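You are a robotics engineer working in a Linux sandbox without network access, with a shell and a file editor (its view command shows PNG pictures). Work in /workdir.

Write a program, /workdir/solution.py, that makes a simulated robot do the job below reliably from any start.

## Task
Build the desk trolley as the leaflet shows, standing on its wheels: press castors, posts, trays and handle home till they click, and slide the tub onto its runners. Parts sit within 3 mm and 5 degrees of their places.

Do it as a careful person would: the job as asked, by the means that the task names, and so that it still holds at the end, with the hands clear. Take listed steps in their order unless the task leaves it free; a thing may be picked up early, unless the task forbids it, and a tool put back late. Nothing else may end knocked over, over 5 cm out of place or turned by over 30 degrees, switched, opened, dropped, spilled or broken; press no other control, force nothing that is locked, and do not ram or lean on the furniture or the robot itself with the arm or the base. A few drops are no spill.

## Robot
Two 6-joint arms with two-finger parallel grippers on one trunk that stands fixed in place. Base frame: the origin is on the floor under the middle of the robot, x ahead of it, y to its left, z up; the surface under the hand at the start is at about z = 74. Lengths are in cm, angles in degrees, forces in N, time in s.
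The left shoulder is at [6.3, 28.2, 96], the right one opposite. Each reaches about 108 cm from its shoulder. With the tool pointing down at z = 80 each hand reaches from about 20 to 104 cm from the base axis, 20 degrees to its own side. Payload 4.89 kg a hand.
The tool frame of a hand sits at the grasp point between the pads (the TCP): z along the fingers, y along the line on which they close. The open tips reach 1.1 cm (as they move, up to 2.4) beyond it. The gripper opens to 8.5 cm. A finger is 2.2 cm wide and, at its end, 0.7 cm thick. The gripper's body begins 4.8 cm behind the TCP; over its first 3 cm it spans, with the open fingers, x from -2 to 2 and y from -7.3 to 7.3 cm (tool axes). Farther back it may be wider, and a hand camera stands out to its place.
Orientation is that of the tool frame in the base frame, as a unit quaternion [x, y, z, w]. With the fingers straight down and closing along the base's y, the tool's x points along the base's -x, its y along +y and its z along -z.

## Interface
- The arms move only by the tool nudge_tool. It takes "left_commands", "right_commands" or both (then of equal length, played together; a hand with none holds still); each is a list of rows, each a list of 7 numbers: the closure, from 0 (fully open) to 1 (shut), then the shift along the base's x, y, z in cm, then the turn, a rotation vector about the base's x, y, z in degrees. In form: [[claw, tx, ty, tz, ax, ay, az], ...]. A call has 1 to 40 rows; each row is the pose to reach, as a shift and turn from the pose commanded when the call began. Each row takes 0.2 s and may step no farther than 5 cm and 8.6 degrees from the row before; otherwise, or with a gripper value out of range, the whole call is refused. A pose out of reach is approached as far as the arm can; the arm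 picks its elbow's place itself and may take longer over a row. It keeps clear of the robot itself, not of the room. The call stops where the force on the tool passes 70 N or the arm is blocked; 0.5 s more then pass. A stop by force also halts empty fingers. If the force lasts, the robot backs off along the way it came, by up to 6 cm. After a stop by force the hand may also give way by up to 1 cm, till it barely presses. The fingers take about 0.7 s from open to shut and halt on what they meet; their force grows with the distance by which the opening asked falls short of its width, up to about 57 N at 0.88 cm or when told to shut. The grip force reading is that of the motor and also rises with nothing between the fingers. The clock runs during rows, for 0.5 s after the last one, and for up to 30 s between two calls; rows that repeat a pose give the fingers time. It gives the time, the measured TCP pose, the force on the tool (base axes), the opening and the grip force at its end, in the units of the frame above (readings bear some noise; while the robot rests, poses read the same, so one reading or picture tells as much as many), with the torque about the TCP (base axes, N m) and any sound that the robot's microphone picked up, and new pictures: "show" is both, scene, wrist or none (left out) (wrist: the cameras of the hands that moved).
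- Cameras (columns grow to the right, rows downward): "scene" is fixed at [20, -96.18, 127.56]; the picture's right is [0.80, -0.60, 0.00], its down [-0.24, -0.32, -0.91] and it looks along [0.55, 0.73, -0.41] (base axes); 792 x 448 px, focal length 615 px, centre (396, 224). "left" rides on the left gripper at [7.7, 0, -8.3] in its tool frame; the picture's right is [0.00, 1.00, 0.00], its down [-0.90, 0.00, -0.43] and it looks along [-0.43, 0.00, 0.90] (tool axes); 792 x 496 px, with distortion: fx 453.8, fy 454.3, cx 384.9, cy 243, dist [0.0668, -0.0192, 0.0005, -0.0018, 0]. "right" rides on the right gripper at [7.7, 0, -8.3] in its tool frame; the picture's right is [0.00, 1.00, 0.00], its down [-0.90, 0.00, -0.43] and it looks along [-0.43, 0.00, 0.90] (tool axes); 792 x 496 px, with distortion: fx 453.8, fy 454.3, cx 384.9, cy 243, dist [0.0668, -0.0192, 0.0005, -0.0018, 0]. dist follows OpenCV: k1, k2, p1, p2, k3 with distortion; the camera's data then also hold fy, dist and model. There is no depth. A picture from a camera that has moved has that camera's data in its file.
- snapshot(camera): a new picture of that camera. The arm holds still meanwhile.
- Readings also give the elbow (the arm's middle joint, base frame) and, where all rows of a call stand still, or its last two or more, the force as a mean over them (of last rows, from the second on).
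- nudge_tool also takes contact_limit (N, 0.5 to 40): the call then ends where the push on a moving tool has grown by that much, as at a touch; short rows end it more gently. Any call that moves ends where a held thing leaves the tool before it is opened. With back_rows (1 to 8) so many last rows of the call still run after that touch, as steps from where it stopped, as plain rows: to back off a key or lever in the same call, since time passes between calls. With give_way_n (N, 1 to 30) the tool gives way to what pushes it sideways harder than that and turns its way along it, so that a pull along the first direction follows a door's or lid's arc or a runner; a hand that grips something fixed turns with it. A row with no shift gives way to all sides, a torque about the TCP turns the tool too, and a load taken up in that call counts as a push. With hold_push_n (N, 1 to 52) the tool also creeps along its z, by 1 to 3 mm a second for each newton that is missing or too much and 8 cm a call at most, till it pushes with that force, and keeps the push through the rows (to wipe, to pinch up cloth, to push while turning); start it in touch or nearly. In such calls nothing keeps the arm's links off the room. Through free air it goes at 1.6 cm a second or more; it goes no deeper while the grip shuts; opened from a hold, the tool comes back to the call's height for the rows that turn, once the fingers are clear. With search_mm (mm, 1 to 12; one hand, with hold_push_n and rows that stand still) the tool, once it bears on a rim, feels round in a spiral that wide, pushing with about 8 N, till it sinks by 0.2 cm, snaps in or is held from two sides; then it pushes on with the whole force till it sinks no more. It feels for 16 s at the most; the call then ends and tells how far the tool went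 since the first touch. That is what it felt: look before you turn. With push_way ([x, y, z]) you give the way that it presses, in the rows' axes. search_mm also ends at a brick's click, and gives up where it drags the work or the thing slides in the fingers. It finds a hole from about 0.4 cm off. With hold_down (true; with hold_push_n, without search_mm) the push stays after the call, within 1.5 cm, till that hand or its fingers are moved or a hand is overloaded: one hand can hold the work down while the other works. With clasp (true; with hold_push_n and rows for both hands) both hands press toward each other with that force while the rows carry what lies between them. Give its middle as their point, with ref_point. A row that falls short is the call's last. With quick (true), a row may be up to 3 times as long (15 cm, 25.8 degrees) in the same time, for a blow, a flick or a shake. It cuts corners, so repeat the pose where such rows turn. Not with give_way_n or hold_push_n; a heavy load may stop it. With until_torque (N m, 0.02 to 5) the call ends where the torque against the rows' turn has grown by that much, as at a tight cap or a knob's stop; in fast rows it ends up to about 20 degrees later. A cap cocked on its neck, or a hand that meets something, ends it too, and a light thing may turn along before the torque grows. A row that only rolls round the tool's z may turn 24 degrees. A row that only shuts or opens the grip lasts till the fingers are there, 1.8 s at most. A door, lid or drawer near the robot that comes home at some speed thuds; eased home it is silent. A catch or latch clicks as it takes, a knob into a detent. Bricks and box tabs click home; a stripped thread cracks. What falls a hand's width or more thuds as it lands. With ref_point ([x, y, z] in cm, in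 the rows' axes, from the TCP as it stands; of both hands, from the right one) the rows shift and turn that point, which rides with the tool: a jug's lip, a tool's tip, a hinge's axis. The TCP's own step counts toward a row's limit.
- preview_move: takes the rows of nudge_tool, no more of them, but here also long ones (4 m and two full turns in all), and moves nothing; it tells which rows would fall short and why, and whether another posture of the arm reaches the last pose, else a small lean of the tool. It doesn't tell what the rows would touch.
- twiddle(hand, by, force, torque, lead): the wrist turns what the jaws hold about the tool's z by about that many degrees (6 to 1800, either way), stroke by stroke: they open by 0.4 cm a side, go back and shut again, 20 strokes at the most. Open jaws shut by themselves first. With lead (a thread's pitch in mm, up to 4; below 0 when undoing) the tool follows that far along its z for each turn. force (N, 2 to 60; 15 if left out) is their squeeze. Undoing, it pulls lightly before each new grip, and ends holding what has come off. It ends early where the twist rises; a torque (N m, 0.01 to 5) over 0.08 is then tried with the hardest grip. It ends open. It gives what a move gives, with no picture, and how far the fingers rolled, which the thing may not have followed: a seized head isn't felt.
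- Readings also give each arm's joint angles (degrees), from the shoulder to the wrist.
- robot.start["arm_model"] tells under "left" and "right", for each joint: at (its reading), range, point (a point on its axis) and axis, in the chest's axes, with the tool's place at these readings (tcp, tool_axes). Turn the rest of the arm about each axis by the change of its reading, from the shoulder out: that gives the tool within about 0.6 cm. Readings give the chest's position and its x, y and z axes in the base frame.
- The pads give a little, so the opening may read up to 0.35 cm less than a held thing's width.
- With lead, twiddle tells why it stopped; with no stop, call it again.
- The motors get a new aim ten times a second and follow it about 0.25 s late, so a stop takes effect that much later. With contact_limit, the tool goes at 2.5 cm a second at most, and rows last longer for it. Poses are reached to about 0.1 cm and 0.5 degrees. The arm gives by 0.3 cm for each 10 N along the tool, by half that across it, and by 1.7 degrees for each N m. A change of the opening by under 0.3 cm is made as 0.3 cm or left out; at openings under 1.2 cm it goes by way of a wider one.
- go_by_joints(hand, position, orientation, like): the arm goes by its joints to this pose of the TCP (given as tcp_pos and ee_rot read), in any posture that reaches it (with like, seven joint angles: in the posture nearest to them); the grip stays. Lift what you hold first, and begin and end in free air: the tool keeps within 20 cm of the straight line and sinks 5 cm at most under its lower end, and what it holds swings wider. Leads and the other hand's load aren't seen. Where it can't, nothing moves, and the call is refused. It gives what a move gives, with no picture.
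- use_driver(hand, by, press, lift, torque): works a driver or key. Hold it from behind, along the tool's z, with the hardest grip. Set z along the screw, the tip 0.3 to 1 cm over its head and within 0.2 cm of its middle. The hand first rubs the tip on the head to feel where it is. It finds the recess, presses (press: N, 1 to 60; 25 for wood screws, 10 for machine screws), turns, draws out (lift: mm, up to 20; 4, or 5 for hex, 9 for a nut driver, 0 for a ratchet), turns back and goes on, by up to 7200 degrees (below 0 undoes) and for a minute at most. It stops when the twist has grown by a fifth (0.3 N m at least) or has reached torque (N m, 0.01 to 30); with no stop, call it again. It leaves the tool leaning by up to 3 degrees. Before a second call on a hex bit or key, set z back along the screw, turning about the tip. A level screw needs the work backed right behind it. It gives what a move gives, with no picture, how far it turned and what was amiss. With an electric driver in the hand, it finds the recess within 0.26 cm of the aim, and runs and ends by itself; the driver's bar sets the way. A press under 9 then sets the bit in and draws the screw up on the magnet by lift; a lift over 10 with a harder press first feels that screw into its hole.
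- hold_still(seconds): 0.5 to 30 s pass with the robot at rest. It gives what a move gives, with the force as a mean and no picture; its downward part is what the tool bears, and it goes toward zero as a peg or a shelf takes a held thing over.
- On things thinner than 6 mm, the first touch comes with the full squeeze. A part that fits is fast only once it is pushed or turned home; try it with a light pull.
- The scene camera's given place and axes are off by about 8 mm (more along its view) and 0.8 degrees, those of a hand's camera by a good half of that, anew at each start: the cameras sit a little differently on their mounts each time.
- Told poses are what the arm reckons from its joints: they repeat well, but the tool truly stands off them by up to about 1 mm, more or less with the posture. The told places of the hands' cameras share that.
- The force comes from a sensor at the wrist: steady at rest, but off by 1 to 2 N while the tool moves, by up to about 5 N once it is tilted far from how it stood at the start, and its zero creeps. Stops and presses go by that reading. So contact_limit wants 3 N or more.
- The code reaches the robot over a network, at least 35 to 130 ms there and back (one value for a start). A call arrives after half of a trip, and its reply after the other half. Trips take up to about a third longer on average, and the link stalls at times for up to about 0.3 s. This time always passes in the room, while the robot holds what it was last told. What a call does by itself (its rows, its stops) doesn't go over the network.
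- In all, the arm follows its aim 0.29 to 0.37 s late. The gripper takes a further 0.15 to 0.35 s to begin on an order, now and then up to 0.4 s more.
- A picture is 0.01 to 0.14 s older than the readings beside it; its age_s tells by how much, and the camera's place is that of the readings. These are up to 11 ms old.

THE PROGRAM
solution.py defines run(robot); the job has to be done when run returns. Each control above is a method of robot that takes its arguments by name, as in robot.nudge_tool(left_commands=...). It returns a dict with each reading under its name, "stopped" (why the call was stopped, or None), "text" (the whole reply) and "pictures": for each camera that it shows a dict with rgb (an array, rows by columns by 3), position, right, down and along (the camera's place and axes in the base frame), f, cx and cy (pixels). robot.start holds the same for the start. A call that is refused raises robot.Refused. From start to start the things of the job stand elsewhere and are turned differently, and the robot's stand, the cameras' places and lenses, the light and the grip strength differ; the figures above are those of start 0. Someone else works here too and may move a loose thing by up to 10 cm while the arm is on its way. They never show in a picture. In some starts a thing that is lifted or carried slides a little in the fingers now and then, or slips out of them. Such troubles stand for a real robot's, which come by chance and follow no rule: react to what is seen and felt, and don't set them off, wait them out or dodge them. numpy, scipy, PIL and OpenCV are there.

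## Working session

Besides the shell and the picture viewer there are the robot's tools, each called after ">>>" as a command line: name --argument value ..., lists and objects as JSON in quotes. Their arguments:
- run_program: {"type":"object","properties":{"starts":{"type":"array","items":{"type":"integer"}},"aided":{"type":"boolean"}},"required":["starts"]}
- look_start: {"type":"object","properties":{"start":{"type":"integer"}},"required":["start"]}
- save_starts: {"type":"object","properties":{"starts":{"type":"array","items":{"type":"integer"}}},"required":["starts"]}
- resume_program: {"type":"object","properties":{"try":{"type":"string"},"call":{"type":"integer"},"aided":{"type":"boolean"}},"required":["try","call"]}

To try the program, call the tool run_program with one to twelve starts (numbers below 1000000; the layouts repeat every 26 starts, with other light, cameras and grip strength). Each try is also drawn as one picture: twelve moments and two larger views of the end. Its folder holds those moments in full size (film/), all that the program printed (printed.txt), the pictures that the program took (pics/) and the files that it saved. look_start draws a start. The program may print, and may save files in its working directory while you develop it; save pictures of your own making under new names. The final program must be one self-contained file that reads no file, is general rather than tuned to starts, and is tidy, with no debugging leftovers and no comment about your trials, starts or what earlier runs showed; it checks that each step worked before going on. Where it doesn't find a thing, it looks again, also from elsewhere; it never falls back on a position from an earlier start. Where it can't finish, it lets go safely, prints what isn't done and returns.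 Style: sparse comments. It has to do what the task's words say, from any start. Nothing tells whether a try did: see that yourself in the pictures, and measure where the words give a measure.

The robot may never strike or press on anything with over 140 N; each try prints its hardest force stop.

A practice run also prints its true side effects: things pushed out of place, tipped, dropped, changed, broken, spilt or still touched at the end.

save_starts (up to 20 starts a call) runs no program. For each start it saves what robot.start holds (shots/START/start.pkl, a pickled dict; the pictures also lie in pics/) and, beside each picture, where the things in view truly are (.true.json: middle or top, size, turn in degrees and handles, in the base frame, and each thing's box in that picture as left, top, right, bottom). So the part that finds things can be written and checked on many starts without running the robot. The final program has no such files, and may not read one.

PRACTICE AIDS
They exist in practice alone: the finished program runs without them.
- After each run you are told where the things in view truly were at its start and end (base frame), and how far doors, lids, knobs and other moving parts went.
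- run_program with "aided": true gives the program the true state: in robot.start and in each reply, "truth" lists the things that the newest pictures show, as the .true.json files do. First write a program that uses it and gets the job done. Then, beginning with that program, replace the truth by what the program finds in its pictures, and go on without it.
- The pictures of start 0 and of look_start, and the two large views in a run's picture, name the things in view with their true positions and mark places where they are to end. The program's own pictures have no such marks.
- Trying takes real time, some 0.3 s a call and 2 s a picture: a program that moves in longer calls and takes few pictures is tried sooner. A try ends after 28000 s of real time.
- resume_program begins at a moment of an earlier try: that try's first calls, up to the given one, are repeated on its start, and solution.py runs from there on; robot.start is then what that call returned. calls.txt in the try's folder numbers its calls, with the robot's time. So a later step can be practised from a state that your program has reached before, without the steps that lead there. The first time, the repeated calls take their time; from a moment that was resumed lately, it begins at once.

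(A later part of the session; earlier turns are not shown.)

View /workdir/tmp/a.png

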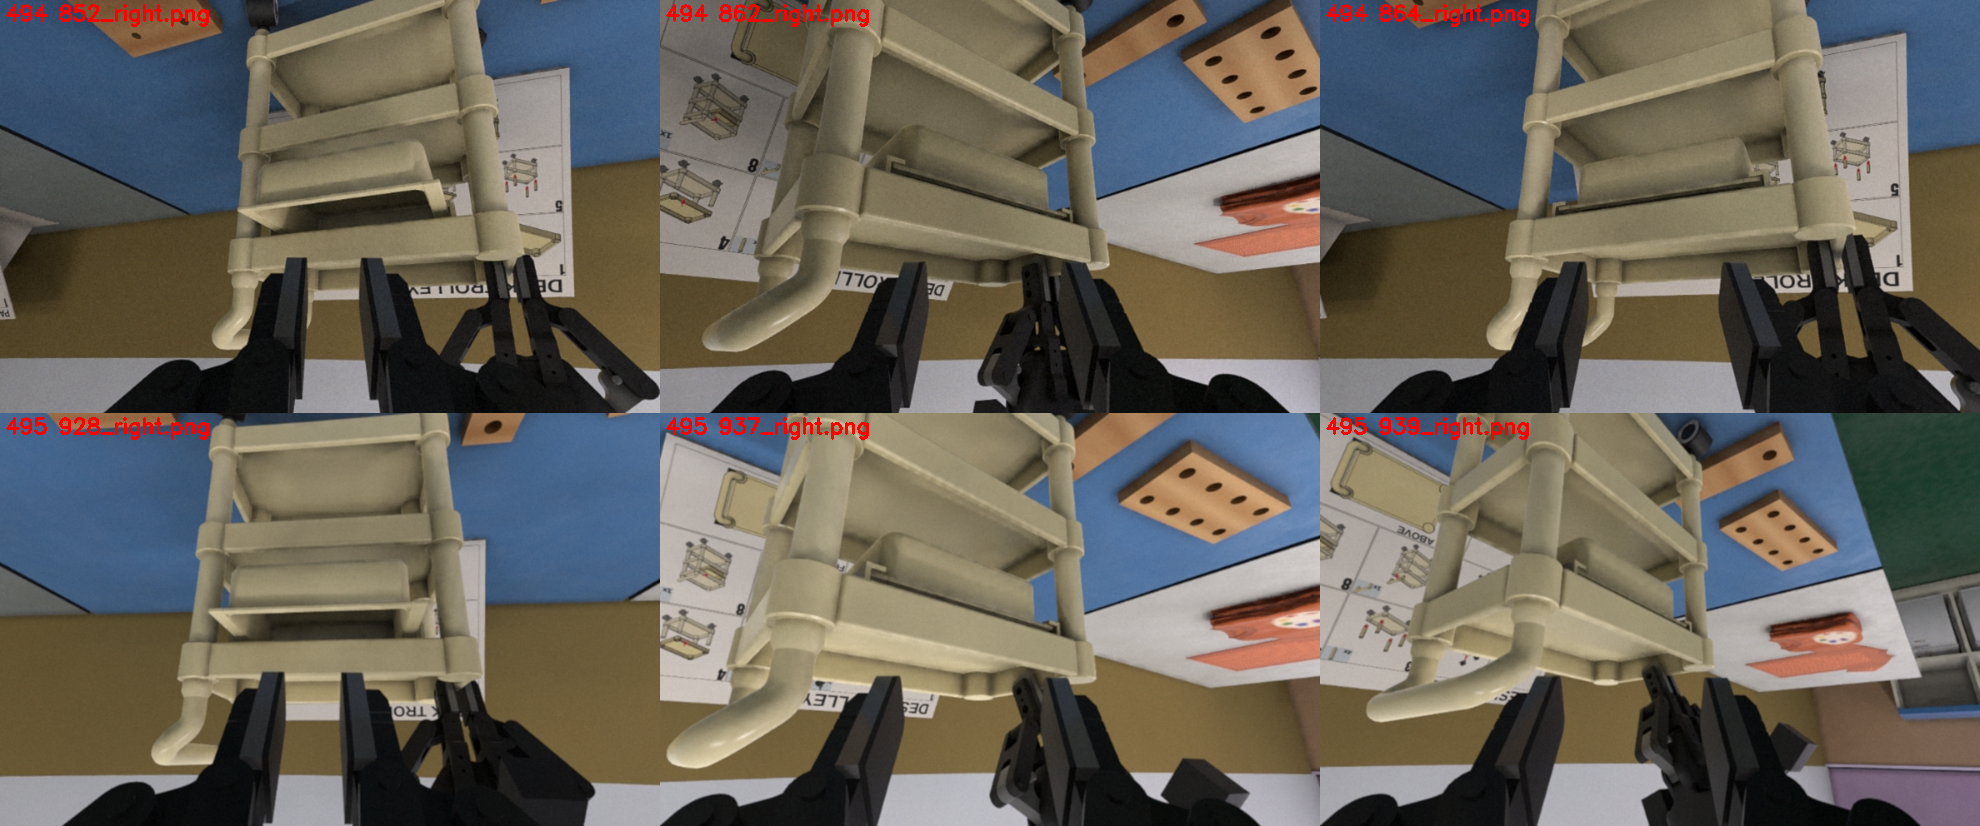

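```bash
cd /workdir; cat runs/105_start497/printed.txt; ls runs/105_start497 runs/105_start497/film; ls runs/105_start497/pics/*.png | tail -60 | tr '\n' ' '; wc -l src/*
```

```text
the castor doesn't go into its place
the post slipped out of the fingers
no post is in view
no post is in view
no post is in view
no post is in view
no post is in view
no post is in view
no post is in view
Not done: 1 x post, 1 x top, 1 x handle, 1 x tub
runs/105_start497:
calls.txt
film
film.png
pics
printed.txt
solution.py

runs/105_start497/film:
00_0s.png
01_38s.png
02_118s.png
03_171s.png
04_276s.png
05_397s.png
06_619s.png
07_854s.png
08_1055s.png
09_1234s.png
10_1524s.png
11_1695s.png
runs/105_start497/pics/866_right.png runs/105_start497/pics/868_right.png runs/105_start497/pics/870_right.png runs/105_start497/pics/872_right.png runs/105_start497/pics/874_right.png runs/105_start497/pics/876_right.png runs/105_start497/pics/879_left.png runs/105_start497/pics/881_left.png runs/105_start497/pics/883_left.png runs/105_start497/pics/885_left.png runs/105_start497/pics/887_left.png runs/105_start497/pics/889_left.png runs/105_start497/pics/892_left.png runs/105_start497/pics/894_left.png runs/105_start497/pics/896_left.png runs/105_start497/pics/899_right.png runs/105_start497/pics/901_right.png runs/105_start497/pics/903_right.png runs/105_start497/pics/906_right.png runs/105_start497/pics/908_right.png runs/105_start497/pics/910_right.png runs/105_start497/pics/913_left.png runs/105_start497/pics/915_left.png runs/105_start497/pics/917_left.png runs/105_start497/pics/919_left.png runs/105_start497/pics/921_left.png runs/105_start497/pics/923_left.png runs/105_start497/pics/926_left.png runs/105_start497/pics/928_left.png runs/105_start497/pics/930_left.png runs/105_start497/pics/933_right.png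 runs/105_start497/pics/935_right.png runs/105_start497/pics/937_right.png runs/105_start497/pics/939_right.png runs/105_start497/pics/941_right.png runs/105_start497/pics/943_right.png runs/105_start497/pics/946_left.png runs/105_start497/pics/948_left.png runs/105_start497/pics/950_left.png runs/105_start497/pics/952_left.png runs/105_start497/pics/955_left.png runs/105_start497/pics/957_left.png runs/105_start497/pics/959_left.png runs/105_start497/pics/961_left.png runs/105_start497/pics/963_left.png runs/105_start497/pics/966_right.png runs/105_start497/pics/968_right.png runs/105_start497/pics/970_right.png runs/105_start497/pics/972_right.png runs/105_start497/pics/974_right.png runs/105_start497/pics/976_right.png runs/105_start497/pics/979_left.png runs/105_start497/pics/981_left.png runs/105_start497/pics/983_left.png runs/105_start497/pics/985_left.png runs/105_start497/pics/987_left.png runs/105_start497/pics/989_left.png runs/105_start497/pics/992_left.png runs/105_start497/pics/994_left.png runs/105_start497/pics/997_left.png    120 src/a_geom.py
   148 src/b_shape.py
    91 src/c_kin.py
   310 src/d_vision.py
   157 src/e_parts.py
   302 src/f_robot.py
   445 src/g_find.py
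   291 src/h_look.py
   375 src/i_grasp.py
   731 src/j_job.py
  2970 total
```

```bash
cd /workdir; cat src/j*.py
```

```text
# ---------------------------------------------------------------- the job

HARDEST, UNHELD = 52, 33
DEPTH = 1.1
TOP = pose(None, 2 * TIER * Z)
HANDLE_SEAT = shifted(TOP, (CORNERS[0, 0], 0, RIM))
TUB_HOME = shifted(TOP, -(TUB_HANGS + TUB_RIM) * Z)
BAR_GRASPS = bar_grasps((0, 15, -15, 30, -30, 45, -45), (0, 20, -20, 35, -35), (0, 1.5, -1.5), (1.0, 1.7))
END_GRASPS = wall_grasps((WALL / 2 - WALL_X, 0, 2 * TIER + 1.4), X)


def holding_grasps(side):
    """For the hand that steadies the trolley: by a long wall of its top, by its end or by its handle."""
    walls = [grasp for x in (0, 2.5, -2.5, 5, -5)
             for grasp in wall_grasps((x, side[1] * (WALL_Y - WALL / 2), 2 * TIER + 1.4), Y, abs(x) / 25)]
    bar = [Grasp(HANDLE_SEAT @ grasp.T, grasp.width, grasp.opening, grasp.cost + 0.6) for grasp in BAR_GRASPS]
    return walls + END_GRASPS + bar


def foot_grasps(seat):
    """From the side, low on the post in this seat."""
    return [grasp for spin in range(0, 180, 15)
            for grasp in fan(apply(seat, 2.8 * Z), turn(Z, spin) @ Y, (55, -55, 70, -70, 85, -85), (1.0,), 2.0, 3.6,
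                             1.5, fussy=0)]


def both_ways(seat):
    return [(0.0, seat @ flat(0, 0, 0, yaw)) for yaw in (0, 180)]


class Builder(Handler):
    """Puts the trolley together. A seat is a part's pose in the trolley's axes, once it is home."""

    def __init__(self, robot):
        super().__init__(robot)
        self.without_posts, self.foot_holds = self.trolley.shape, []
        self.tub, self.tub_off = None, 0.0
        self.unloaded = np.zeros(3)

    def goals(self, seats):
        return [(cost, self.trolley.T @ seat) for cost, seat in seats]

    def fetch(self, name, seats, grasps=None, avoid=()):
        """Takes up a loose part so that it can go into one of the seats; gives the arm and that seat."""
        if not self.parts(name):
            raise Trouble(f"no {name} is in view")
        plan_for = lambda thing, *skip: self.choose(thing, grasps or GRASPS[name], self.goals(seats), None, avoid, skip)
        effort = lambda thing: (plan_for(thing) or Plan(100 - bool(self.any_grasp(thing)))).cost
        strays = [thing for thing in self.parts(name) if name == "post" and not racked(thing) and not self.whim]
        thing = min(strays or self.parts(name),
                    key=lambda thing: effort(thing) + math.dist(thing.middle, self.trolley.middle) / 40)
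        for _ in range(6):
            self.inspect(thing)
            plan = plan_for(thing)
            if plan:
                self.pick(plan.arm, thing, plan.grasp)
                if plan.grasp.swings:
                    plan.arm.hold, plan.arm.swing = inv(plan.hold), -19.0
                return plan.arm, seats[plan.goal][1]
            plan = self.any_grasp(thing)
            if not plan:
                self.make_room(thing)
                continue
            self.pick(plan.arm, thing, plan.grasp)
            if name == "handle":
                if not self.choose(thing, grasps, self.goals(seats), [self.other(plan.arm)], held=True):
                    plan = self.hand_over(plan.arm, GRASPS[name])
                plan = self.hand_over(plan.arm, grasps, self.goals(seats))
                return plan.arm, seats[plan.goal][1]
            self.put_aside(plan.arm, serves=lambda T: getattr(plan_for(new_part(name, T), thing), "cost", np.inf) < 4)
        raise Trouble(f"the {name} can't be gripped as it has to be")

    def any_grasp(self, thing, skip=(), extra=()):
        """A grasp with which the thing can also be put down again."""
        apron = Thing("apron", Shape().box((-8, -99, -1), (0, 99, 0), 0), pose(None, (self.table.edge, 0, TABLE)))
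        return self.choose(thing, GRASPS[thing.name], extra=[apron, *extra], skip=skip)

    def make_room(self, thing):
        """Moves the thing, or a neighbour that keeps the fingers from it."""
        if thing.name == "post" and abs(thing.T[2, 2]) < 0.18 and self.coax(thing):
            return
        gap = lambda other, T: room_for(other, [T], [thing], 9)[0]
        near = [other for other in self.parts() + [self.trolley] * (not self.upright) if other is not thing]
        near = sorted(near, key=lambda other: gap(other, other.T))[:3]
        zone = Thing("zone", Shape().box(thing.bounds[0] - 1.5, thing.bounds[1] + 1.5), thing.T)
        for skip in [[other] for other in near] + [near[:2], near]:
            freed = lambda *moved: getattr(self.any_grasp(thing, skip, moved), "cost", np.inf) < 3
            for other in skip if freed() else ():
                if other is self.trolley:
                    return self.drag(self.way_off(thing))
                if self.any_grasp(other):
                    return self.clear_away(other, zone, lambda T: freed(new_part(other.name, T)))
        now = gap(self.trolley, self.trolley.T)
        farther = lambda T: gap(self.trolley, T) > now + 2.5
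        if not (self.upright and thing.middle[2] < TABLE + 4 and self.move_trolley(farther)):
            raise Trouble(f"the {thing.name} can't be gripped where it lies")

    def coax(self, post):
        """Slides or rolls a lying post toward where it can be gripped; tells whether it found a way."""
        along = unit(post.T[:3, 2] * (1, 1, 0))
        rolls, slides = ([(far, k * way) for far in fars for k in (1, -1)]
                         for fars, way in (((1.5, 3), np.cross(Z, along)), ((2, 4, 6, 9), along)))
        for far, way in rolls + slides:
            path = straight(post.T, shifted(post.T, far * way), 0.5)
            moved = new_part("post", path[-1])
            free = room_for(post, [shifted(T, 0.3 * Z) for T in path[1:]], self.things[1:]).min() > -0.25
            if free and moved.middle[0] > self.table.edge + 3 and self.any_grasp(moved, [post]):
                rolling = abs(way @ along) < 0.5
                stroke = straight(post.T, shifted(post.T, 1.8 * way), 0.3) if rolling else path
                if self.rub(post, rubs(post, way), stroke):
                    post.T = shifted(post.T, -0.9 * way * rolling)
                    return True
        return False

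    def clear_away(self, part, zone, serves=None):
        self.inspect(part)
        plan = self.any_grasp(part)
        if not plan:
            raise Trouble(f"the {part.name} is in the way")
        self.pick(plan.arm, part, plan.grasp)
        self.put_aside(plan.arm, [zone], serves)

    def tool_for(self, arm, seat):
        return self.trolley.T @ seat @ inv(arm.hold)

    def bring(self, arm, seat, offset, spots=(0.3 * Z,)):
        """Holds the load off its seat by offset, with the load and the trolley measured there."""
        self.travel(arm, shifted(self.tool_for(arm, seat), offset + 1.2 * unit(offset)))
        for _ in range(3):
            before = self.tool_for(arm, seat)
            self.measure(arm, (self.trolley.T @ seat)[:3, 3] + spots, 1 if arm.load.name in ("castor", "post") else 2)
            far, bent = apart(before, self.tool_for(arm, seat))
            if far > 2.5 or bent > 12:
                self.travel(arm, shifted(self.tool_for(arm, seat), offset + 1.2 * unit(offset)))
            elif not self.settle(arm, shifted(self.tool_for(arm, seat), offset), 5):
                break
            elif far < 0.5 and bent < 3:
                return
        raise Trouble(f"the {arm.load.name} didn't come to its place")

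    def insert(self, arm, seat):
        """Lowers the load into its seat as far as it goes freely; gives the tool's pose for when it is home."""
        for _ in range(4):
            self.bring(arm, seat, (DEPTH + 1.0) * Z)
            self.make_way(arm, [shifted(self.tool_for(arm, seat), -2 * Z)])
            self.unloaded, self.snapped = arm.force, False
            if (self.thread if arm.grasp.swings else self.probe)(arm, seat):
                return self.tool_for(arm, seat)
            self.shift(arm, 1.5 * Z)
            wedged = (arm.force - self.unloaded)[2] < -1.4
            if wedged:
                self.slide(arm, shifted(self.tool_for(arm, seat), 0.15 * Z), 0.3, 12)
                return self.tool_for(arm, seat)
        raise Trouble(f"the {arm.load.name} doesn't go into its place")

    def thread(self, arm, seat):
        """Sets the tip of a hanging castor in its hole, then brings the stem upright."""
        goal, home = self.tool_for(arm, seat), self.trolley.T @ seat
        tip = apply(home @ about_axle(arm.swing), -STEM * Z) - apply(home, -STEM * Z)
        self.settle(arm, shifted(goal, (DEPTH + 0.4) * Z - tip))
        for by in ((DEPTH - 0.2) * Z - tip, (DEPTH - 0.4) * Z, 0.15 * Z):
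            if not self.slide(arm, shifted(goal, by), 0.3, 5):
                break
        return arm.T[2, 3] - goal[2, 3] < 0.5

    def probe(self, arm, seat):
        """Dips the load into its seat; where it meets the rim, again a little aside. Wide parts get less push."""
        goal, first = self.tool_for(arm, seat), self.random.uniform(0, 360)
        low, step = (0.3, 0.14) if arm.load.name == "post" else (0.65, 0.09)
        for aside in [0 * X] + [turn(Z, first + 60 * k) @ (step * X) for k in range(6)]:
            over, dipped = (shifted(goal, aside + height * Z) for height in (DEPTH + 0.45, low))
            up = shifted(arm.aim, max(over[2, 3] - arm.aim[2, 3], 0) * Z)
            self.follow(arm, [up, up, over, over, *straight(over, dipped, 0.2), dipped], contact_limit=20)
            if arm.T[2, 3] - goal[2, 3] < 0.9:
                if arm.load.name == "post":
                    return True
                self.slide(arm, shifted(goal, aside + 0.15 * Z), 0.2, 8)
                if arm.T[2, 3] - goal[2, 3] < 0.36:
                    return True
        return False

    def press(self, arm, floor, way=-Z, most=HARDEST):
        """Pushes on step by step till a click is heard, but not below floor; tells whether it was."""
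        for _ in range(14):
            if self.snapped or (arm.force - self.unloaded)[2] > most or arm.T[2, 3] < floor:
                break
            self.shift(arm, 0.35 * way)
        self.relax(arm)
        return self.snapped

    def bear_on(self, arm, force):
        for _ in range(8):
            push = (arm.force - self.unloaded)[2]
            if push < force:
                self.shift(arm, -0.25 * Z if push > 2 else -0.4 * Z)

    @property
    def deck_grasps(self):
        return [Grasp(self.deck @ grasp.T, WALL, grasp.opening, grasp.cost) for grasp in GRASPS["shelf"]]

    def grasps_away_from(self, seat):
        """For steadying the trolley: by the walls of its highest tray, or by one of its lower posts."""
        return [grasp for grasp in self.deck_grasps + self.foot_holds
                if math.dist(grasp.T[:2, 3], seat[:2, 3]) > 12]

    def brace(self, thing, grasps, holds):
        """Steadies the trolley with one hand; gives the plan for the other hand's grasp on a seated part."""
        work, width = lambda T: [T, backed(T, 6)], grasps[0].opening
        can_hold = lambda arm, T: self.hold_for(self.other(arm), holds, work(T), width)
        plan = self.choose(thing, [grasp for grasp in grasps if grasp.cost < 0.7], suits=can_hold)
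        if plan:
            place = inv(self.trolley.T) @ thing.T
            self.steady(self.other(plan.arm), holds, work(thing.T @ plan.grasp.T), width)
            thing.T = self.trolley.T @ place
        return plan

    def point_at(self, thing, point, holds=None):
        """Brings the shut fingertips over a point of a part; with holds, the other hand steadies the trolley."""
        tips = touches(point, 0.0)
        plan = holds and self.brace(thing, tips, holds) or self.choose(thing, tips)
        if not plan:
            raise Trouble(f"the {thing.name} can't be reached to press it")
        self.approach(plan.arm, thing, plan.grasp, [0.2, 0.2, 0.05, 0.1, 0.1, 1])
        self.unloaded, self.snapped = plan.arm.force, False
        return plan.arm

    def hands_off(self, arm):
        self.shift(arm, 6 * Z)
        if self.other(arm).grasp:
            self.let_go(self.other(arm))

    def poke(self, thing, point, holds=None):
        """Presses a seated part home with the fingertips."""
        arm = self.point_at(thing, point, holds)
        done = self.press(arm, arm.T[2, 3] - 1.6)
        self.hands_off(arm)
        if not done:
            raise Trouble(f"the {thing.name} didn't click home")

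    def attach(self, thing, seat):
        shape = Shape().add(self.trolley.shape, np.zeros(3))
        if thing.name == "castor":
            shape.add(SWIVEL, seat[:3, 3] - SWIVEL.rods[0][1])
            self.wheel_seats.append(seat)
        else:
            shape.add(thing.shape, seat[:3, 3])
        if thing.name == "top":
            self.trolley.T = self.trolley.T @ pose(seat[:3, :3])
        if thing.name != "post":
            self.without_posts = shape
        elif self.wanted["shelf"]:
            self.foot_holds += foot_grasps(seat)
        self.trolley.reshape(shape)
        self.things.remove(thing)
        self.wanted[thing.name] -= 1

    def seated(self, name, seats):
        """The part that lies loose in one of the seats, and that seat."""
        marks = {"handle": CORNERS[:2] * Y, "post": [0 * Z, 4 * Z]}.get(name, CORNERS)
        play = 1.15 if name in ("handle", "post") else 0.8
        for thing, (_, seat) in itertools.product(self.parts(name), seats):
            if np.linalg.norm(apply(thing.T, marks) - apply(self.trolley.T @ seat, marks), axis=1).max() < play:
                return thing, seat

    def lay_in(self, name, seats, grasps=None):
        """Lays a part into one of the seats, and looks whether it lies there."""
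        arm, seat = self.fetch(name, seats, grasps)
        thing = arm.load
        self.insert(arm, seat)
        self.relax(arm)
        self.let_go(arm)
        P = apply(thing.T, thing.core[::1 + len(thing.core) // 12])
        views = [self.watch(self.other(arm), P, thing)]
        views.append(self.watch(arm, P, thing, [views[0].eye]))
        self.trolley.T = self.levelled(self.trolley.T)
        fits = register(views, [thing.fit([0.3, 0.3, 0.3, 4, 4, 2]), self.trolley.fit(STANDING)])
        thing.T, self.trolley.T = (fit.T for fit in fits)
        if min(fit.score for fit in fits) < TRUSTED or not self.seated(name, seats):
            raise Trouble(f"the {name} doesn't lie in its seat")
        return thing, seat

    def mount_castor(self, corner):
        outward = heading(np.sign(corner))
        seats = [(abs(by) / 60, flat(*corner[:2], -STUB, outward + by) @ UPSIDE_DOWN) for by in range(-165, 181, 15)]
        arm, seat = self.fetch("castor", seats)
        for _ in range(3):
            goal = self.insert(arm, seat)
            if self.press(arm, goal[2, 3] - 0.35):
                castor = arm.load
                self.let_go(arm)
                return self.attach(castor, seat)
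            self.shift(arm, 3 * Z)
        raise Trouble("the castor didn't click home")

    def draw_out(self, post, seat):
        """Pulls a wedged post out of its socket; gives the arm that has it."""
< truncated lines 297-430 >
...hifted(thing.T, away(by) - 3 * Y)) for by in (0, -10)
                 for thing in (self.left.things(self.trolley.T @ plan.grasp.T, 3.0) if plan else ())]
        if not self.choose(new_part("tub", np.eye(4)), GRASPS["tub"], self.goals(seats), None, avoid, held=True):
            avoid = ()
        arm, seat = self.fetch("tub", seats, avoid=avoid)
        tub, holder = arm.load, self.other(arm)
        grip = arm.T[:3, 3] + 1.2 * arm.T[:3, 2]
        arm.hold = inv(arm.T) @ swung(tub.T, turn(np.cross(Z, tub.middle - grip), TUB_SAG), grip)
        mouth = [x * self.trolley.T[:3, 0] + away(2) + z * Z for x in (-9, 9) for z in (-5, 5)]
        for _ in range(5):
            self.bring(arm, seat, away(9.0), mouth)
            before = self.seen_hold(arm)
            self.steady(holder, holding_grasps(-out), [self.tool_for(arm, seat), arm.T], 3.0)
            hold = self.seen_hold(arm) @ inv(before) @ arm.hold
            far, bent = apart(hold, arm.hold)
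            if far < 0.35 and bent < 1.2:
                arm.hold = hold
                if self.enter(arm, seat, out):
                    break
                self.shift(arm, away(9.5 - (arm.T - self.tool_for(arm, seat))[:3, 3] @ away(1)), 1.0)
            self.let_go(holder)
        else:
            raise Trouble("the tub doesn't go onto its runners")
        arm.grasp = Grasp(arm.grasp.T, WALL, 1.8)
        self.let_go(arm)
        self.tub, self.tub_off = tub, 5.2 * out[1]
        tub.name = "hanging tub"

    def locate_tub(self, arm):
        """Finds how far the tub hangs from the middle of its runners."""
        tub, views = self.tub, []
        tub.T = self.trolley.T @ shifted(TUB_HOME, self.tub_off * Y)
        front = -5.9 * np.sign(tub.T[0, 1])
        P, ahead = apply(tub.T, [(x, front, z) for x in (-5.9, 5.9) for z in (0.5, 3.3)]), apply(tub.T, 6 * front * Y)
        for _ in range(2):
            views.append(self.watch(arm, P, tub, [ahead] + [view.eye for view in views], (64, 75, 84), (24, 30, 36)))
        self.trolley.T = refit(views, self.trolley.fit(STANDING), [tub.body]).T
        tub.T = self.trolley.T @ shifted(TUB_HOME, self.tub_off * Y)
        sliding = Fit(tub_shape(0.1), tub.T, [0.03, 0.5, 0.03, 0.1, 0.1, 0.2], axes=tub.T[:3, :3])
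        fits = register(views, [sliding, self.trolley.fit(STANDING)], pinned=0)
        if min(fit.score for fit in fits) < TRUSTED:
            raise Trouble("the tub doesn't hang on its runners")
        tub.T, self.trolley.T = (fit.T for fit in fits)
        self.tub_off = (inv(self.trolley.T) @ tub.T)[1, 3]

    def push_tub(self):
        """Pushes the tub to the middle of its runners with the fingertips, while the other hand holds the trolley."""
        free = [arm for arm in self.arms if not arm.grasp]
        arm = min(free, key=lambda arm: math.dist(arm.T[:3, 3], self.tub.middle))
        for _ in range(5):
            self.locate_tub(arm)
            if abs(self.tub_off) < 0.26:
                return
            way = -np.sign(self.tub_off) * Y
            along = self.trolley.T[:3, :3] @ way
            for tool in nudges(way):
                end = self.trolley.T @ shifted(TUB_HOME, -0.05 * way) @ tool
                start = shifted(end, -(abs(self.tub_off) + 2.5) * along)
                if self.clearance(arm, straight(start, end, 1.0), self.around(arm, [self.tub]), 4.5).min() > 0.2:
                    break
            else:
                raise Trouble("the tub can't be reached to push it")
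            if not self.other(arm).grasp:
                self.steady(self.other(arm), holding_grasps(way), [start, end], 4.5)
            self.spread(arm, 4.5)
            self.travel(arm, start)
            self.settle(arm, start)
            self.slide(arm, end, 0.4, 8)
            self.pause()
            self.tub_off = -way[1] * min((end - arm.T)[:3, 3] @ along + 0.05, abs(self.tub_off))
            self.tub.T = self.trolley.T @ shifted(TUB_HOME, self.tub_off * Y)
            self.shift(arm, -4 * along, 2.0)
        raise Trouble("the tub is not in the middle of its runners")

    def mount_tub(self):
        if self.tub and self.parts("tub"):  # it has dropped off its runners
            self.things.remove(self.tub)
            self.tub = None
        if not self.tub:
            self.hang_tub()
        self.push_tub()
        self.wanted["tub"] = 0

    def sites(self, depths, yaws=(0, 10, -10, 20, -20)):
        """Places for the trolley to stand on, so far from the table's edge; the first depth is the best."""
        y = self.trolley.T[1, 3]
        sites = [(abs(dx - depths[0]) / 5 + abs(dy) / 20 + abs(yaw) / 25,
                  flat(self.table.edge + dx, y + dy, TABLE + WHEELS_HIGH, end + yaw))
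                 for dx in depths for dy in (0, -3, 3, -6, 6, -10, 10) for yaw in yaws for end in (90, -90)]
        room = room_for(self.trolley, [T for _, T in sites], self.things[1:], 4)
        return [(cost + (4 - gap) / 3, T) for (cost, T), gap in zip(sites, room) if gap > 0.8]

    def way_off(self, thing):
        """A short free way for the base that takes it off the thing."""
        start, others, ways = self.trolley.T, self.things[1:], []
        least = min(room_for(self.trolley, [start], others)[0], 0.5) - 0.05
        for far, way in itertools.product((2, 3.5, 5, 7), range(0, 360, 15)):
            path = straight(start, shifted(start, turn(Z, way) @ (far * X)), 1.0)
            if path[-1][0, 3] > self.table.edge + 10 and room_for(self.trolley, path, others, 1).min() > least:
                gaps = [room_for(self.trolley, path[-1:], things, 4)[0] for things in ([thing], self.parts())]
                ways.append((gaps[0] + gaps[1] / 2 - far / 10, path))
        if not ways:
            raise Trouble("the base is hemmed in")
        return max(ways, key=lambda way: way[0])[1]

    def way_to_edge(self, things):
        """The freest way for the base to where it overhangs the table's edge."""
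        start, ways = self.trolley.T, []
        for dy, first in itertools.product((0, 1, -1, 2, -2, 4, -4, 6, -6, 9, -9), (0, 0.5, 1)):
            via, end = shifted(start, first * dy * Y), shifted(start, (self.table.edge + 3.2 - start[0, 3], dy, 0))
            path = [T for a, b in ((start, via), (via, end)) for T in straight(a, b, 1.0)]
            ways.append((min(room_for(self.trolley, path[1:], things).min(), 1.5) - abs(dy) / 40, path))
        return max(ways, key=lambda way: way[0])

    def rub(self, thing, grasps, path):
        """Draws a thing along the path under the fingertips; gives the arm, if one can reach it."""
        plan = self.choose(thing, grasps, [(0.0, path[-1])])
        if not plan:
            return None
        arm = plan.arm
        self.approach(arm, thing, plan.grasp, STANDING)
        self.unloaded = arm.force
        self.bear_on(arm, 7)
        hold = inv(thing.T) @ arm.aim
        self.follow(arm, [shifted(T, (thing.T - T)[2, 3] * Z) @ hold for T in path + path[-1:]])
        thing.T = arm.aim @ inv(hold)
        self.shift(arm, 2 * Z)
        self.slide(arm, backed(arm.aim, 5))
        return arm

    def drag(self, path):
        """Moves the upturned base."""
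        arm = self.rub(self.trolley, touches(np.zeros(3), 6.0, Z), path)
        if not arm:
            raise Trouble("the base can't be reached to move it")
        self.locate_trolley(arm)

    def clear_way(self):
        """Clears the base's way to the table's edge and, if it can, what the trolley is going to stand in front of."""
        path = self.way_to_edge(self.holders + self.parts(*LARGE))[1]
        y = path[-1][1, 3]
        lane = Thing("lane", Shape().box((0, -13, 0), (60, 13, 9)), pose(None, (self.table.edge, y, TABLE)))
        for part in self.parts():
            blocks = apart(path[0], path[-1])[0] > 2 and room_for(self.trolley, path, [part]).min() < 0.8
            if blocks and not self.any_grasp(part):
                self.make_room(part)
            if blocks or lane.distance(part.middle[None])[0] < 0 and self.any_grasp(part):
                self.clear_away(part, lane)

    def find_in_hand(self, arm):
        """Where the base hangs, level, in the hand."""
        base, views, high = self.trolley, [], self.trolley.T[2, 3] - TABLE
        for _ in range(3):
            with contextlib.suppress(Trouble):
                views.append(self.watch(self.other(arm), apply(base.T, CORNERS), base, [view.eye for view in views],
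                                        (15, 28, 40), (36, 42, 48)))
                spots = find_rectangles(views, (20.9, 13.9), high + 2.2, (CREAM,), 3, self.parts(*LARGE))
                spots = [shifted(T, high * Z) for T in spots if math.dist(T[:2, 3], arm.T[:2, 3]) < 14]
                fit = best_fit(views, base, [base.T, *spots], [0.6, 0.6, 0.3, 2, 2, 4], bodies(self.things, base))
                if fit.score > TRUSTED + 0.1:
                    return min((fit.T @ flat(0, 0, 0, yaw) for yaw in (0, 180)), key=lambda T: apart(T, base.T)[1])
        return base.T

    def flip(self, arm, site):
        """Turns the held base over; gives the site for it, which is another one if it has slid along the pads."""
        inland = shifted(arm.aim, (9, 0, 5))
        if self.route(arm, inland, self.around(arm))[0]:
            self.travel(arm, inland)
        self.travel(arm, shifted(site @ inv(arm.hold), 10 * Z))
        T = self.find_in_hand(arm)
        far, bent = apart(T, self.trolley.T)
        if far < 0.8 and bent < 4:
            return site
        self.trolley.T, arm.hold = T, inv(arm.T) @ T
        sites = self.sites((13, 12, 11, 10))
        plan = sites and self.choose(self.trolley, [grasp_of(arm)], sites, [arm], held=True)
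        return sites[plan.goal][1] if plan else site

    def carry_base(self, grasps, sites):
        plan = sites and self.choose(self.trolley, grasps, sites)
        if plan:
            arm, site = plan.arm, sites[plan.goal][1]
            self.pick(arm, self.trolley, plan.grasp)
            self.set_down(arm, site if self.upright else self.flip(arm, site))
            self.locate_trolley(arm)
        return plan

    def move_trolley(self, serves=None):
        """Lifts the trolley by its highest tray to a good site, or to the best one that serves."""
        sites = [(cost, T) for cost, T in self.sites((19, 17, 21, 15.5, 23) if serves else (19, 17, 21))
                 if apart(T, self.trolley.T)[1] < 100 and (not serves or serves(T))]
        return self.carry_base(self.deck_grasps, sites)

    def mind_trolley(self):
        """Brings the trolley back if it stands too near the table's edge, too far from it, or askew."""
        depth, askew = self.trolley.T[0, 3] - self.table.edge, wrap(heading(self.trolley.T[:3, 0]) - 90, 180)
        if self.upright and not (15 < depth < 24 and abs(askew) < 30):
            self.move_trolley()

    def carry_anyhow(self):
        """Stands the base on its wheels by any grasp, and turned any way."""
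        return self.carry_base(GRASPS["base"], self.sites((13, 11, 15), range(-90, 90, 15)))

    def free_base(self):
        """Takes the base off what it has dropped on."""
        base = self.trolley
        if self.upright and self.move_trolley() or self.carry_anyhow():
            return
        prop = min(self.holders + self.parts(), key=lambda thing: room_for(base, [base.T], [thing], 9)[0])
        if not self.any_grasp(base):
            return self.drag(self.way_off(prop))
        self.clear_away(base, prop)
        self.locate_trolley(self.nearer(base))

    def turn_over(self):
        """Stands the base on its wheels, well back from the table's edge."""
        for _ in range(6):
            if self.propped:
                self.free_base()
            elif self.upright:
                return self.mind_trolley()
            else:
                self.clear_way()
                at_edge = self.trolley.T[0, 3] < self.table.edge + 4.5
                if not (self.carry_base(base_grasps(), self.sites((13, 12, 11))) or at_edge and self.carry_anyhow()):
                    self.drag(self.way_to_edge(self.things[1:])[1])
        raise Trouble("the base can't be turned over")

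    def recover(self):
        """Frees the hands, and looks at everything afresh."""
        self.upset = True
        for arm in self.arms:
            if arm.grasp and not arm.load:
                self.let_go(arm)
        for arm in self.arms:
            if arm.load:
                views, corners = [], apply(self.trolley.T, CORNERS)
                with contextlib.suppress(Trouble):
                    for _ in range(3):
                        views.append(self.watch(self.other(arm), corners, self.trolley, [view.eye for view in views],
                                                (20, 35, 50), (42, 48)))
                    self.find_trolley(views)
                self.put_aside(arm)
        if self.calibrated:
            self.take_stock(self.sweep())
            if not any(room_for(part, [part.T], [self.trolley])[0] < 0 for part in self.parts("hanging tub", *KIT)):
                self.mind_trolley()

    def persist(self, step, *args):
        for tries in range(7):
            self.whim = max(tries - 1, 0)
            try:
                if tries:
                    self.recover()
                return step(*args)
            except Trouble as trouble:
                print(trouble)
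        raise Trouble("giving up")

    def far_first(self):
        return sorted(CORNERS, key=lambda corner: -math.dist(apply(self.trolley.T, corner), self.left.shoulder))

    def build(self):
        self.persist(self.calibrate)
        for corner in self.far_first():
            self.persist(self.mount_castor, corner)
        self.persist(self.turn_over)
        for tier, tray in enumerate(("shelf", "top")):
            for corner in self.far_first():
                self.persist(self.mount_post, corner, tier)
            self.persist(self.mount_tray, tray, tier + 1)
        self.persist(self.mount_handle)
        self.persist(self.mount_tub)

    def withdraw(self):
        """Lets go of everything, and takes the hands away."""
        for arm in sorted(self.arms, key=lambda arm: arm.load is None):
            try:
                if arm.load:
                    self.put_aside(arm)
            except Trouble:
                self.slide(arm, shifted(arm.aim, (TABLE - arm.load.corners()[:, 2].min()) * Z), 0.5, 5)
            if arm.grasp:
                self.let_go(arm)
        for arm in self.arms:
            with contextlib.suppress(Trouble):
                self.park(arm)

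    def undone(self):
        return [f"{count} x {name}" for name, count in self.wanted.items() if count]


def run(robot):
    builder = Builder(robot)
    try:
        builder.build()
    except Trouble:
        print("Not done:", ", ".join(builder.undone()))
    else:
        print("The trolley is built.")
    with contextlib.suppress(Trouble):
        builder.withdraw()
```

```bash
cd /workdir; sed -n 294,432p src/j_job.py
```

```text
    def draw_out(self, post, seat):
        """Pulls a wedged post out of its socket; gives the arm that has it."""
        self.examine(post)
        post.T = pose(frame(post.T[:3, 2], (self.trolley.T @ seat)[:3, 1]), post.T[:3, 3])
        plan = self.brace(post, POST_GRASPS, self.grasps_away_from(seat))
        if plan:
            self.pick(plan.arm, post, plan.grasp)
            self.let_go(self.other(plan.arm))
            return plan.arm

    def mount_post(self, corner, tier):
        """Unless it is held, the trolley tips under a hard push, or under any if a wheel has turned inward."""
        seats = [(0.0, flat(*corner[:2], tier * TIER + RIM, spin)) for spin in range(0, 360, 15)]
        post, seat = self.seated("post", seats) or (None, None)
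        arm, seat = (self.whim and self.draw_out(post, seat), seat) if post else self.fetch("post", seats, POST_GRASPS)
        done = False
        if arm:
            post, goal = arm.load, self.insert(arm, seat)
            done = self.press(arm, np.inf if self.rolled else goal[2, 3] - 0.5, most=UNHELD)
            self.let_go(arm)
            post.T = self.trolley.T @ seat
        if not done:
            self.poke(post, POST * Z, self.grasps_away_from(seat))
        self.attach(post, seat)

    def leaning_posts(self):
        """The seats of the open posts whose tops stand off their places, each with how far."""
        seats = [self.deck @ pose(None, corner + RIM * Z) for corner in CORNERS]
        P = np.vstack([apply(self.trolley.T @ seat, [0 * Z, POST * Z]) for seat in seats])
        arm, views = self.nearer(self.trolley), []
        for _ in range(3):
            views.append(self.watch(arm, P, self.trolley, [view.eye for view in views], (52, 64, 75), (29, 34)))
        self.find_trolley(views)
        below = Fit(self.without_posts, self.trolley.T, STANDING)
        posts = [Fit(SHAPES["post"], self.trolley.T @ seat, [0.03, 0.03, 0.05, 2, 2, 0.01]) for seat in seats]
        adjust(views, [below, *posts], ((8, False),) + CLOSE + FINE, loosened(views[1:]))
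        leans = [apply(inv(below.T @ seat) @ post.T, POST * Z) * (1, 1, 0) for seat, post in zip(seats, posts)]
        return [(seat, lean) for seat, lean, post in zip(seats, leans, posts)
                if post.score > TRUSTED and np.linalg.norm(lean) > 0.14]

    def right_posts(self):
        """Posts have play in their sockets: draws the leaning ones upright, so that a tray fits over all four."""
        for _ in range(3):
            askew = self.leaning_posts()
            if not askew:
                break
            for seat, lean in askew:
                arm = self.point_at(self.trolley, apply(seat, POST * Z + lean), self.grasps_away_from(seat))
                self.bear_on(arm, 5)
                self.shift(arm, -self.trolley.T[:3, :3] @ lean)
                self.bear_on(arm, 20)
                self.relax(arm)
                self.hands_off(arm)

    def mount_tray(self, name, tier):
        seats = both_ways(pose(None, tier * TIER * Z))
        if name == "top":
            seats = [(2.0 * ((self.trolley.T @ seat)[1, 0] > 0), seat) for _, seat in seats]
        if not self.seated(name, seats):
            for tray in self.parts(name):
                if room_for(tray, [tray.T], [self.trolley])[0] < 0 and self.any_grasp(tray):
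                    self.clear_away(tray, self.trolley)
            self.right_posts()
        tray, seat = self.seated(name, seats) or self.lay_in(name, seats)
        self.poke(tray, FLOOR * Z)
        self.attach(tray, seat)

    def hold_for(self, arm, grasps, work, width):
        """A grasp on the trolley that keeps clear of the poses in which the other hand is going to work."""
        worker = self.other(arm)
        avoid = [thing for T in work for thing in worker.things(T, width)]
        clear = lambda arm, T: self.clearance(worker, work, arm.things(T, 0.7), width, anyway=True).min() > 0.5
        return self.choose(self.trolley, grasps, arms=[arm], extra=avoid, suits=clear)

    def steady(self, arm, grasps, work, width):
        """Takes hold of the trolley for the other hand's work, and follows how that shifts it."""
        plan = self.hold_for(arm, grasps, work, width)
        if not plan:
            raise Trouble("the trolley can't be held")
        seen = lambda: adjust([self.look(arm)], [self.trolley.fit(LYING)], FINE,
                              others=bodies(self.things, self.trolley)).T
        measured = self.trolley.T
        self.approach(arm, self.trolley, plan.grasp, STANDING)
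        self.trolley.T = before = seen()
        self.close(arm, self.trolley, plan.grasp)
        self.trolley.T = seen() @ inv(before) @ (measured if apart(measured, before)[0] < 0.6 else before)

    def mount_handle(self):
        seats = [(0.0, HANDLE_SEAT)]
        handle, seat = self.seated("handle", seats) or self.lay_in("handle", seats, BAR_GRASPS)
        outward = self.trolley.T[:3, 0]
        arm = self.left if outward[1] > 0 else self.right
        for inward in (0.4, 0.25, 0.55):
            plan = self.choose(handle, bar_grasps((0, 15), (10, 0, -10, 25), (0,), (1.0,)), arms=[arm])
            if not plan:
                break
            if not self.other(arm).grasp:
                self.steady(self.other(arm), END_GRASPS, [handle.T @ plan.grasp.T], 3.4)
            self.seize(arm, handle, plan.grasp, [0.3, 0.3, 0.1, 2, 2, 1])
            self.unloaded, self.snapped = arm.force, False
            start = arm.aim
            done = self.press(arm, arm.T[2, 3] - 1.0, -Z - inward * outward)
            self.slide(arm, start)
            self.let_go(arm)
            if done:
                self.let_go(self.other(arm))
                return self.attach(handle, seat)
        raise Trouble("the handle didn't click home")

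    def enter(self, arm, seat, out):
        """Slides the tub's flange into the runners, one corner ahead for more play; tells whether they bear it."""
        goal, axes = self.tool_for(arm, seat), self.trolley.T[:3, :3]
        square = shifted(goal, 7.2 * axes @ out)
        skew = swung(square, turn(Z, -5 * out[1]), apply(self.trolley.T, 6.6 * X + 6.2 * out))
        stops = [shifted(T, axes @ (x * X - depth * out)) for T, x, depth in
                 ((skew, -0.25, -1.1), (skew, -0.25, 0.55), (skew, 0.2, 0.55), (square, 0.2, 0.6), (square, 0, 1.2))]
        self.settle(arm, stops[0], 5)
        if not (all(self.slide(arm, T, 0.25, 4) for T in stops[1:]) and self.slide(arm, goal, 0.8, 8)):
            return False
        self.pause()
        self.unloaded = arm.force
        for _ in range(5):
            self.shift(arm, -0.2 * Z)
            self.pause()
            if (arm.force - self.unloaded)[2] > 1.2:
                return self.slide(arm, shifted(goal, -0.3 * Z))
        self.slide(arm, goal)
        return False

    def hang_tub(self):
        """Slides the tub onto its runners as far as the fingers can hold it."""
        out = Y * -np.sign(self.trolley.T[0, 1])
        away = lambda by: by * self.trolley.T[:3, :3] @ out
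        seats = both_ways(shifted(TUB_HOME, 5.2 * out + 0.25 * Z))
        plan = self.choose(self.trolley, holding_grasps(-out), arms=[self.left])
        avoid = [Thing(thing.name, thing.shape, shifted(thing.T, away(by) - 3 * Y)) for by in (0, -10)
                 for thing in (self.left.things(self.trolley.T @ plan.grasp.T, 3.0) if plan else ())]
        if not self.choose(new_part("tub", np.eye(4)), GRASPS["tub"], self.goals(seats), None, avoid, held=True):
```

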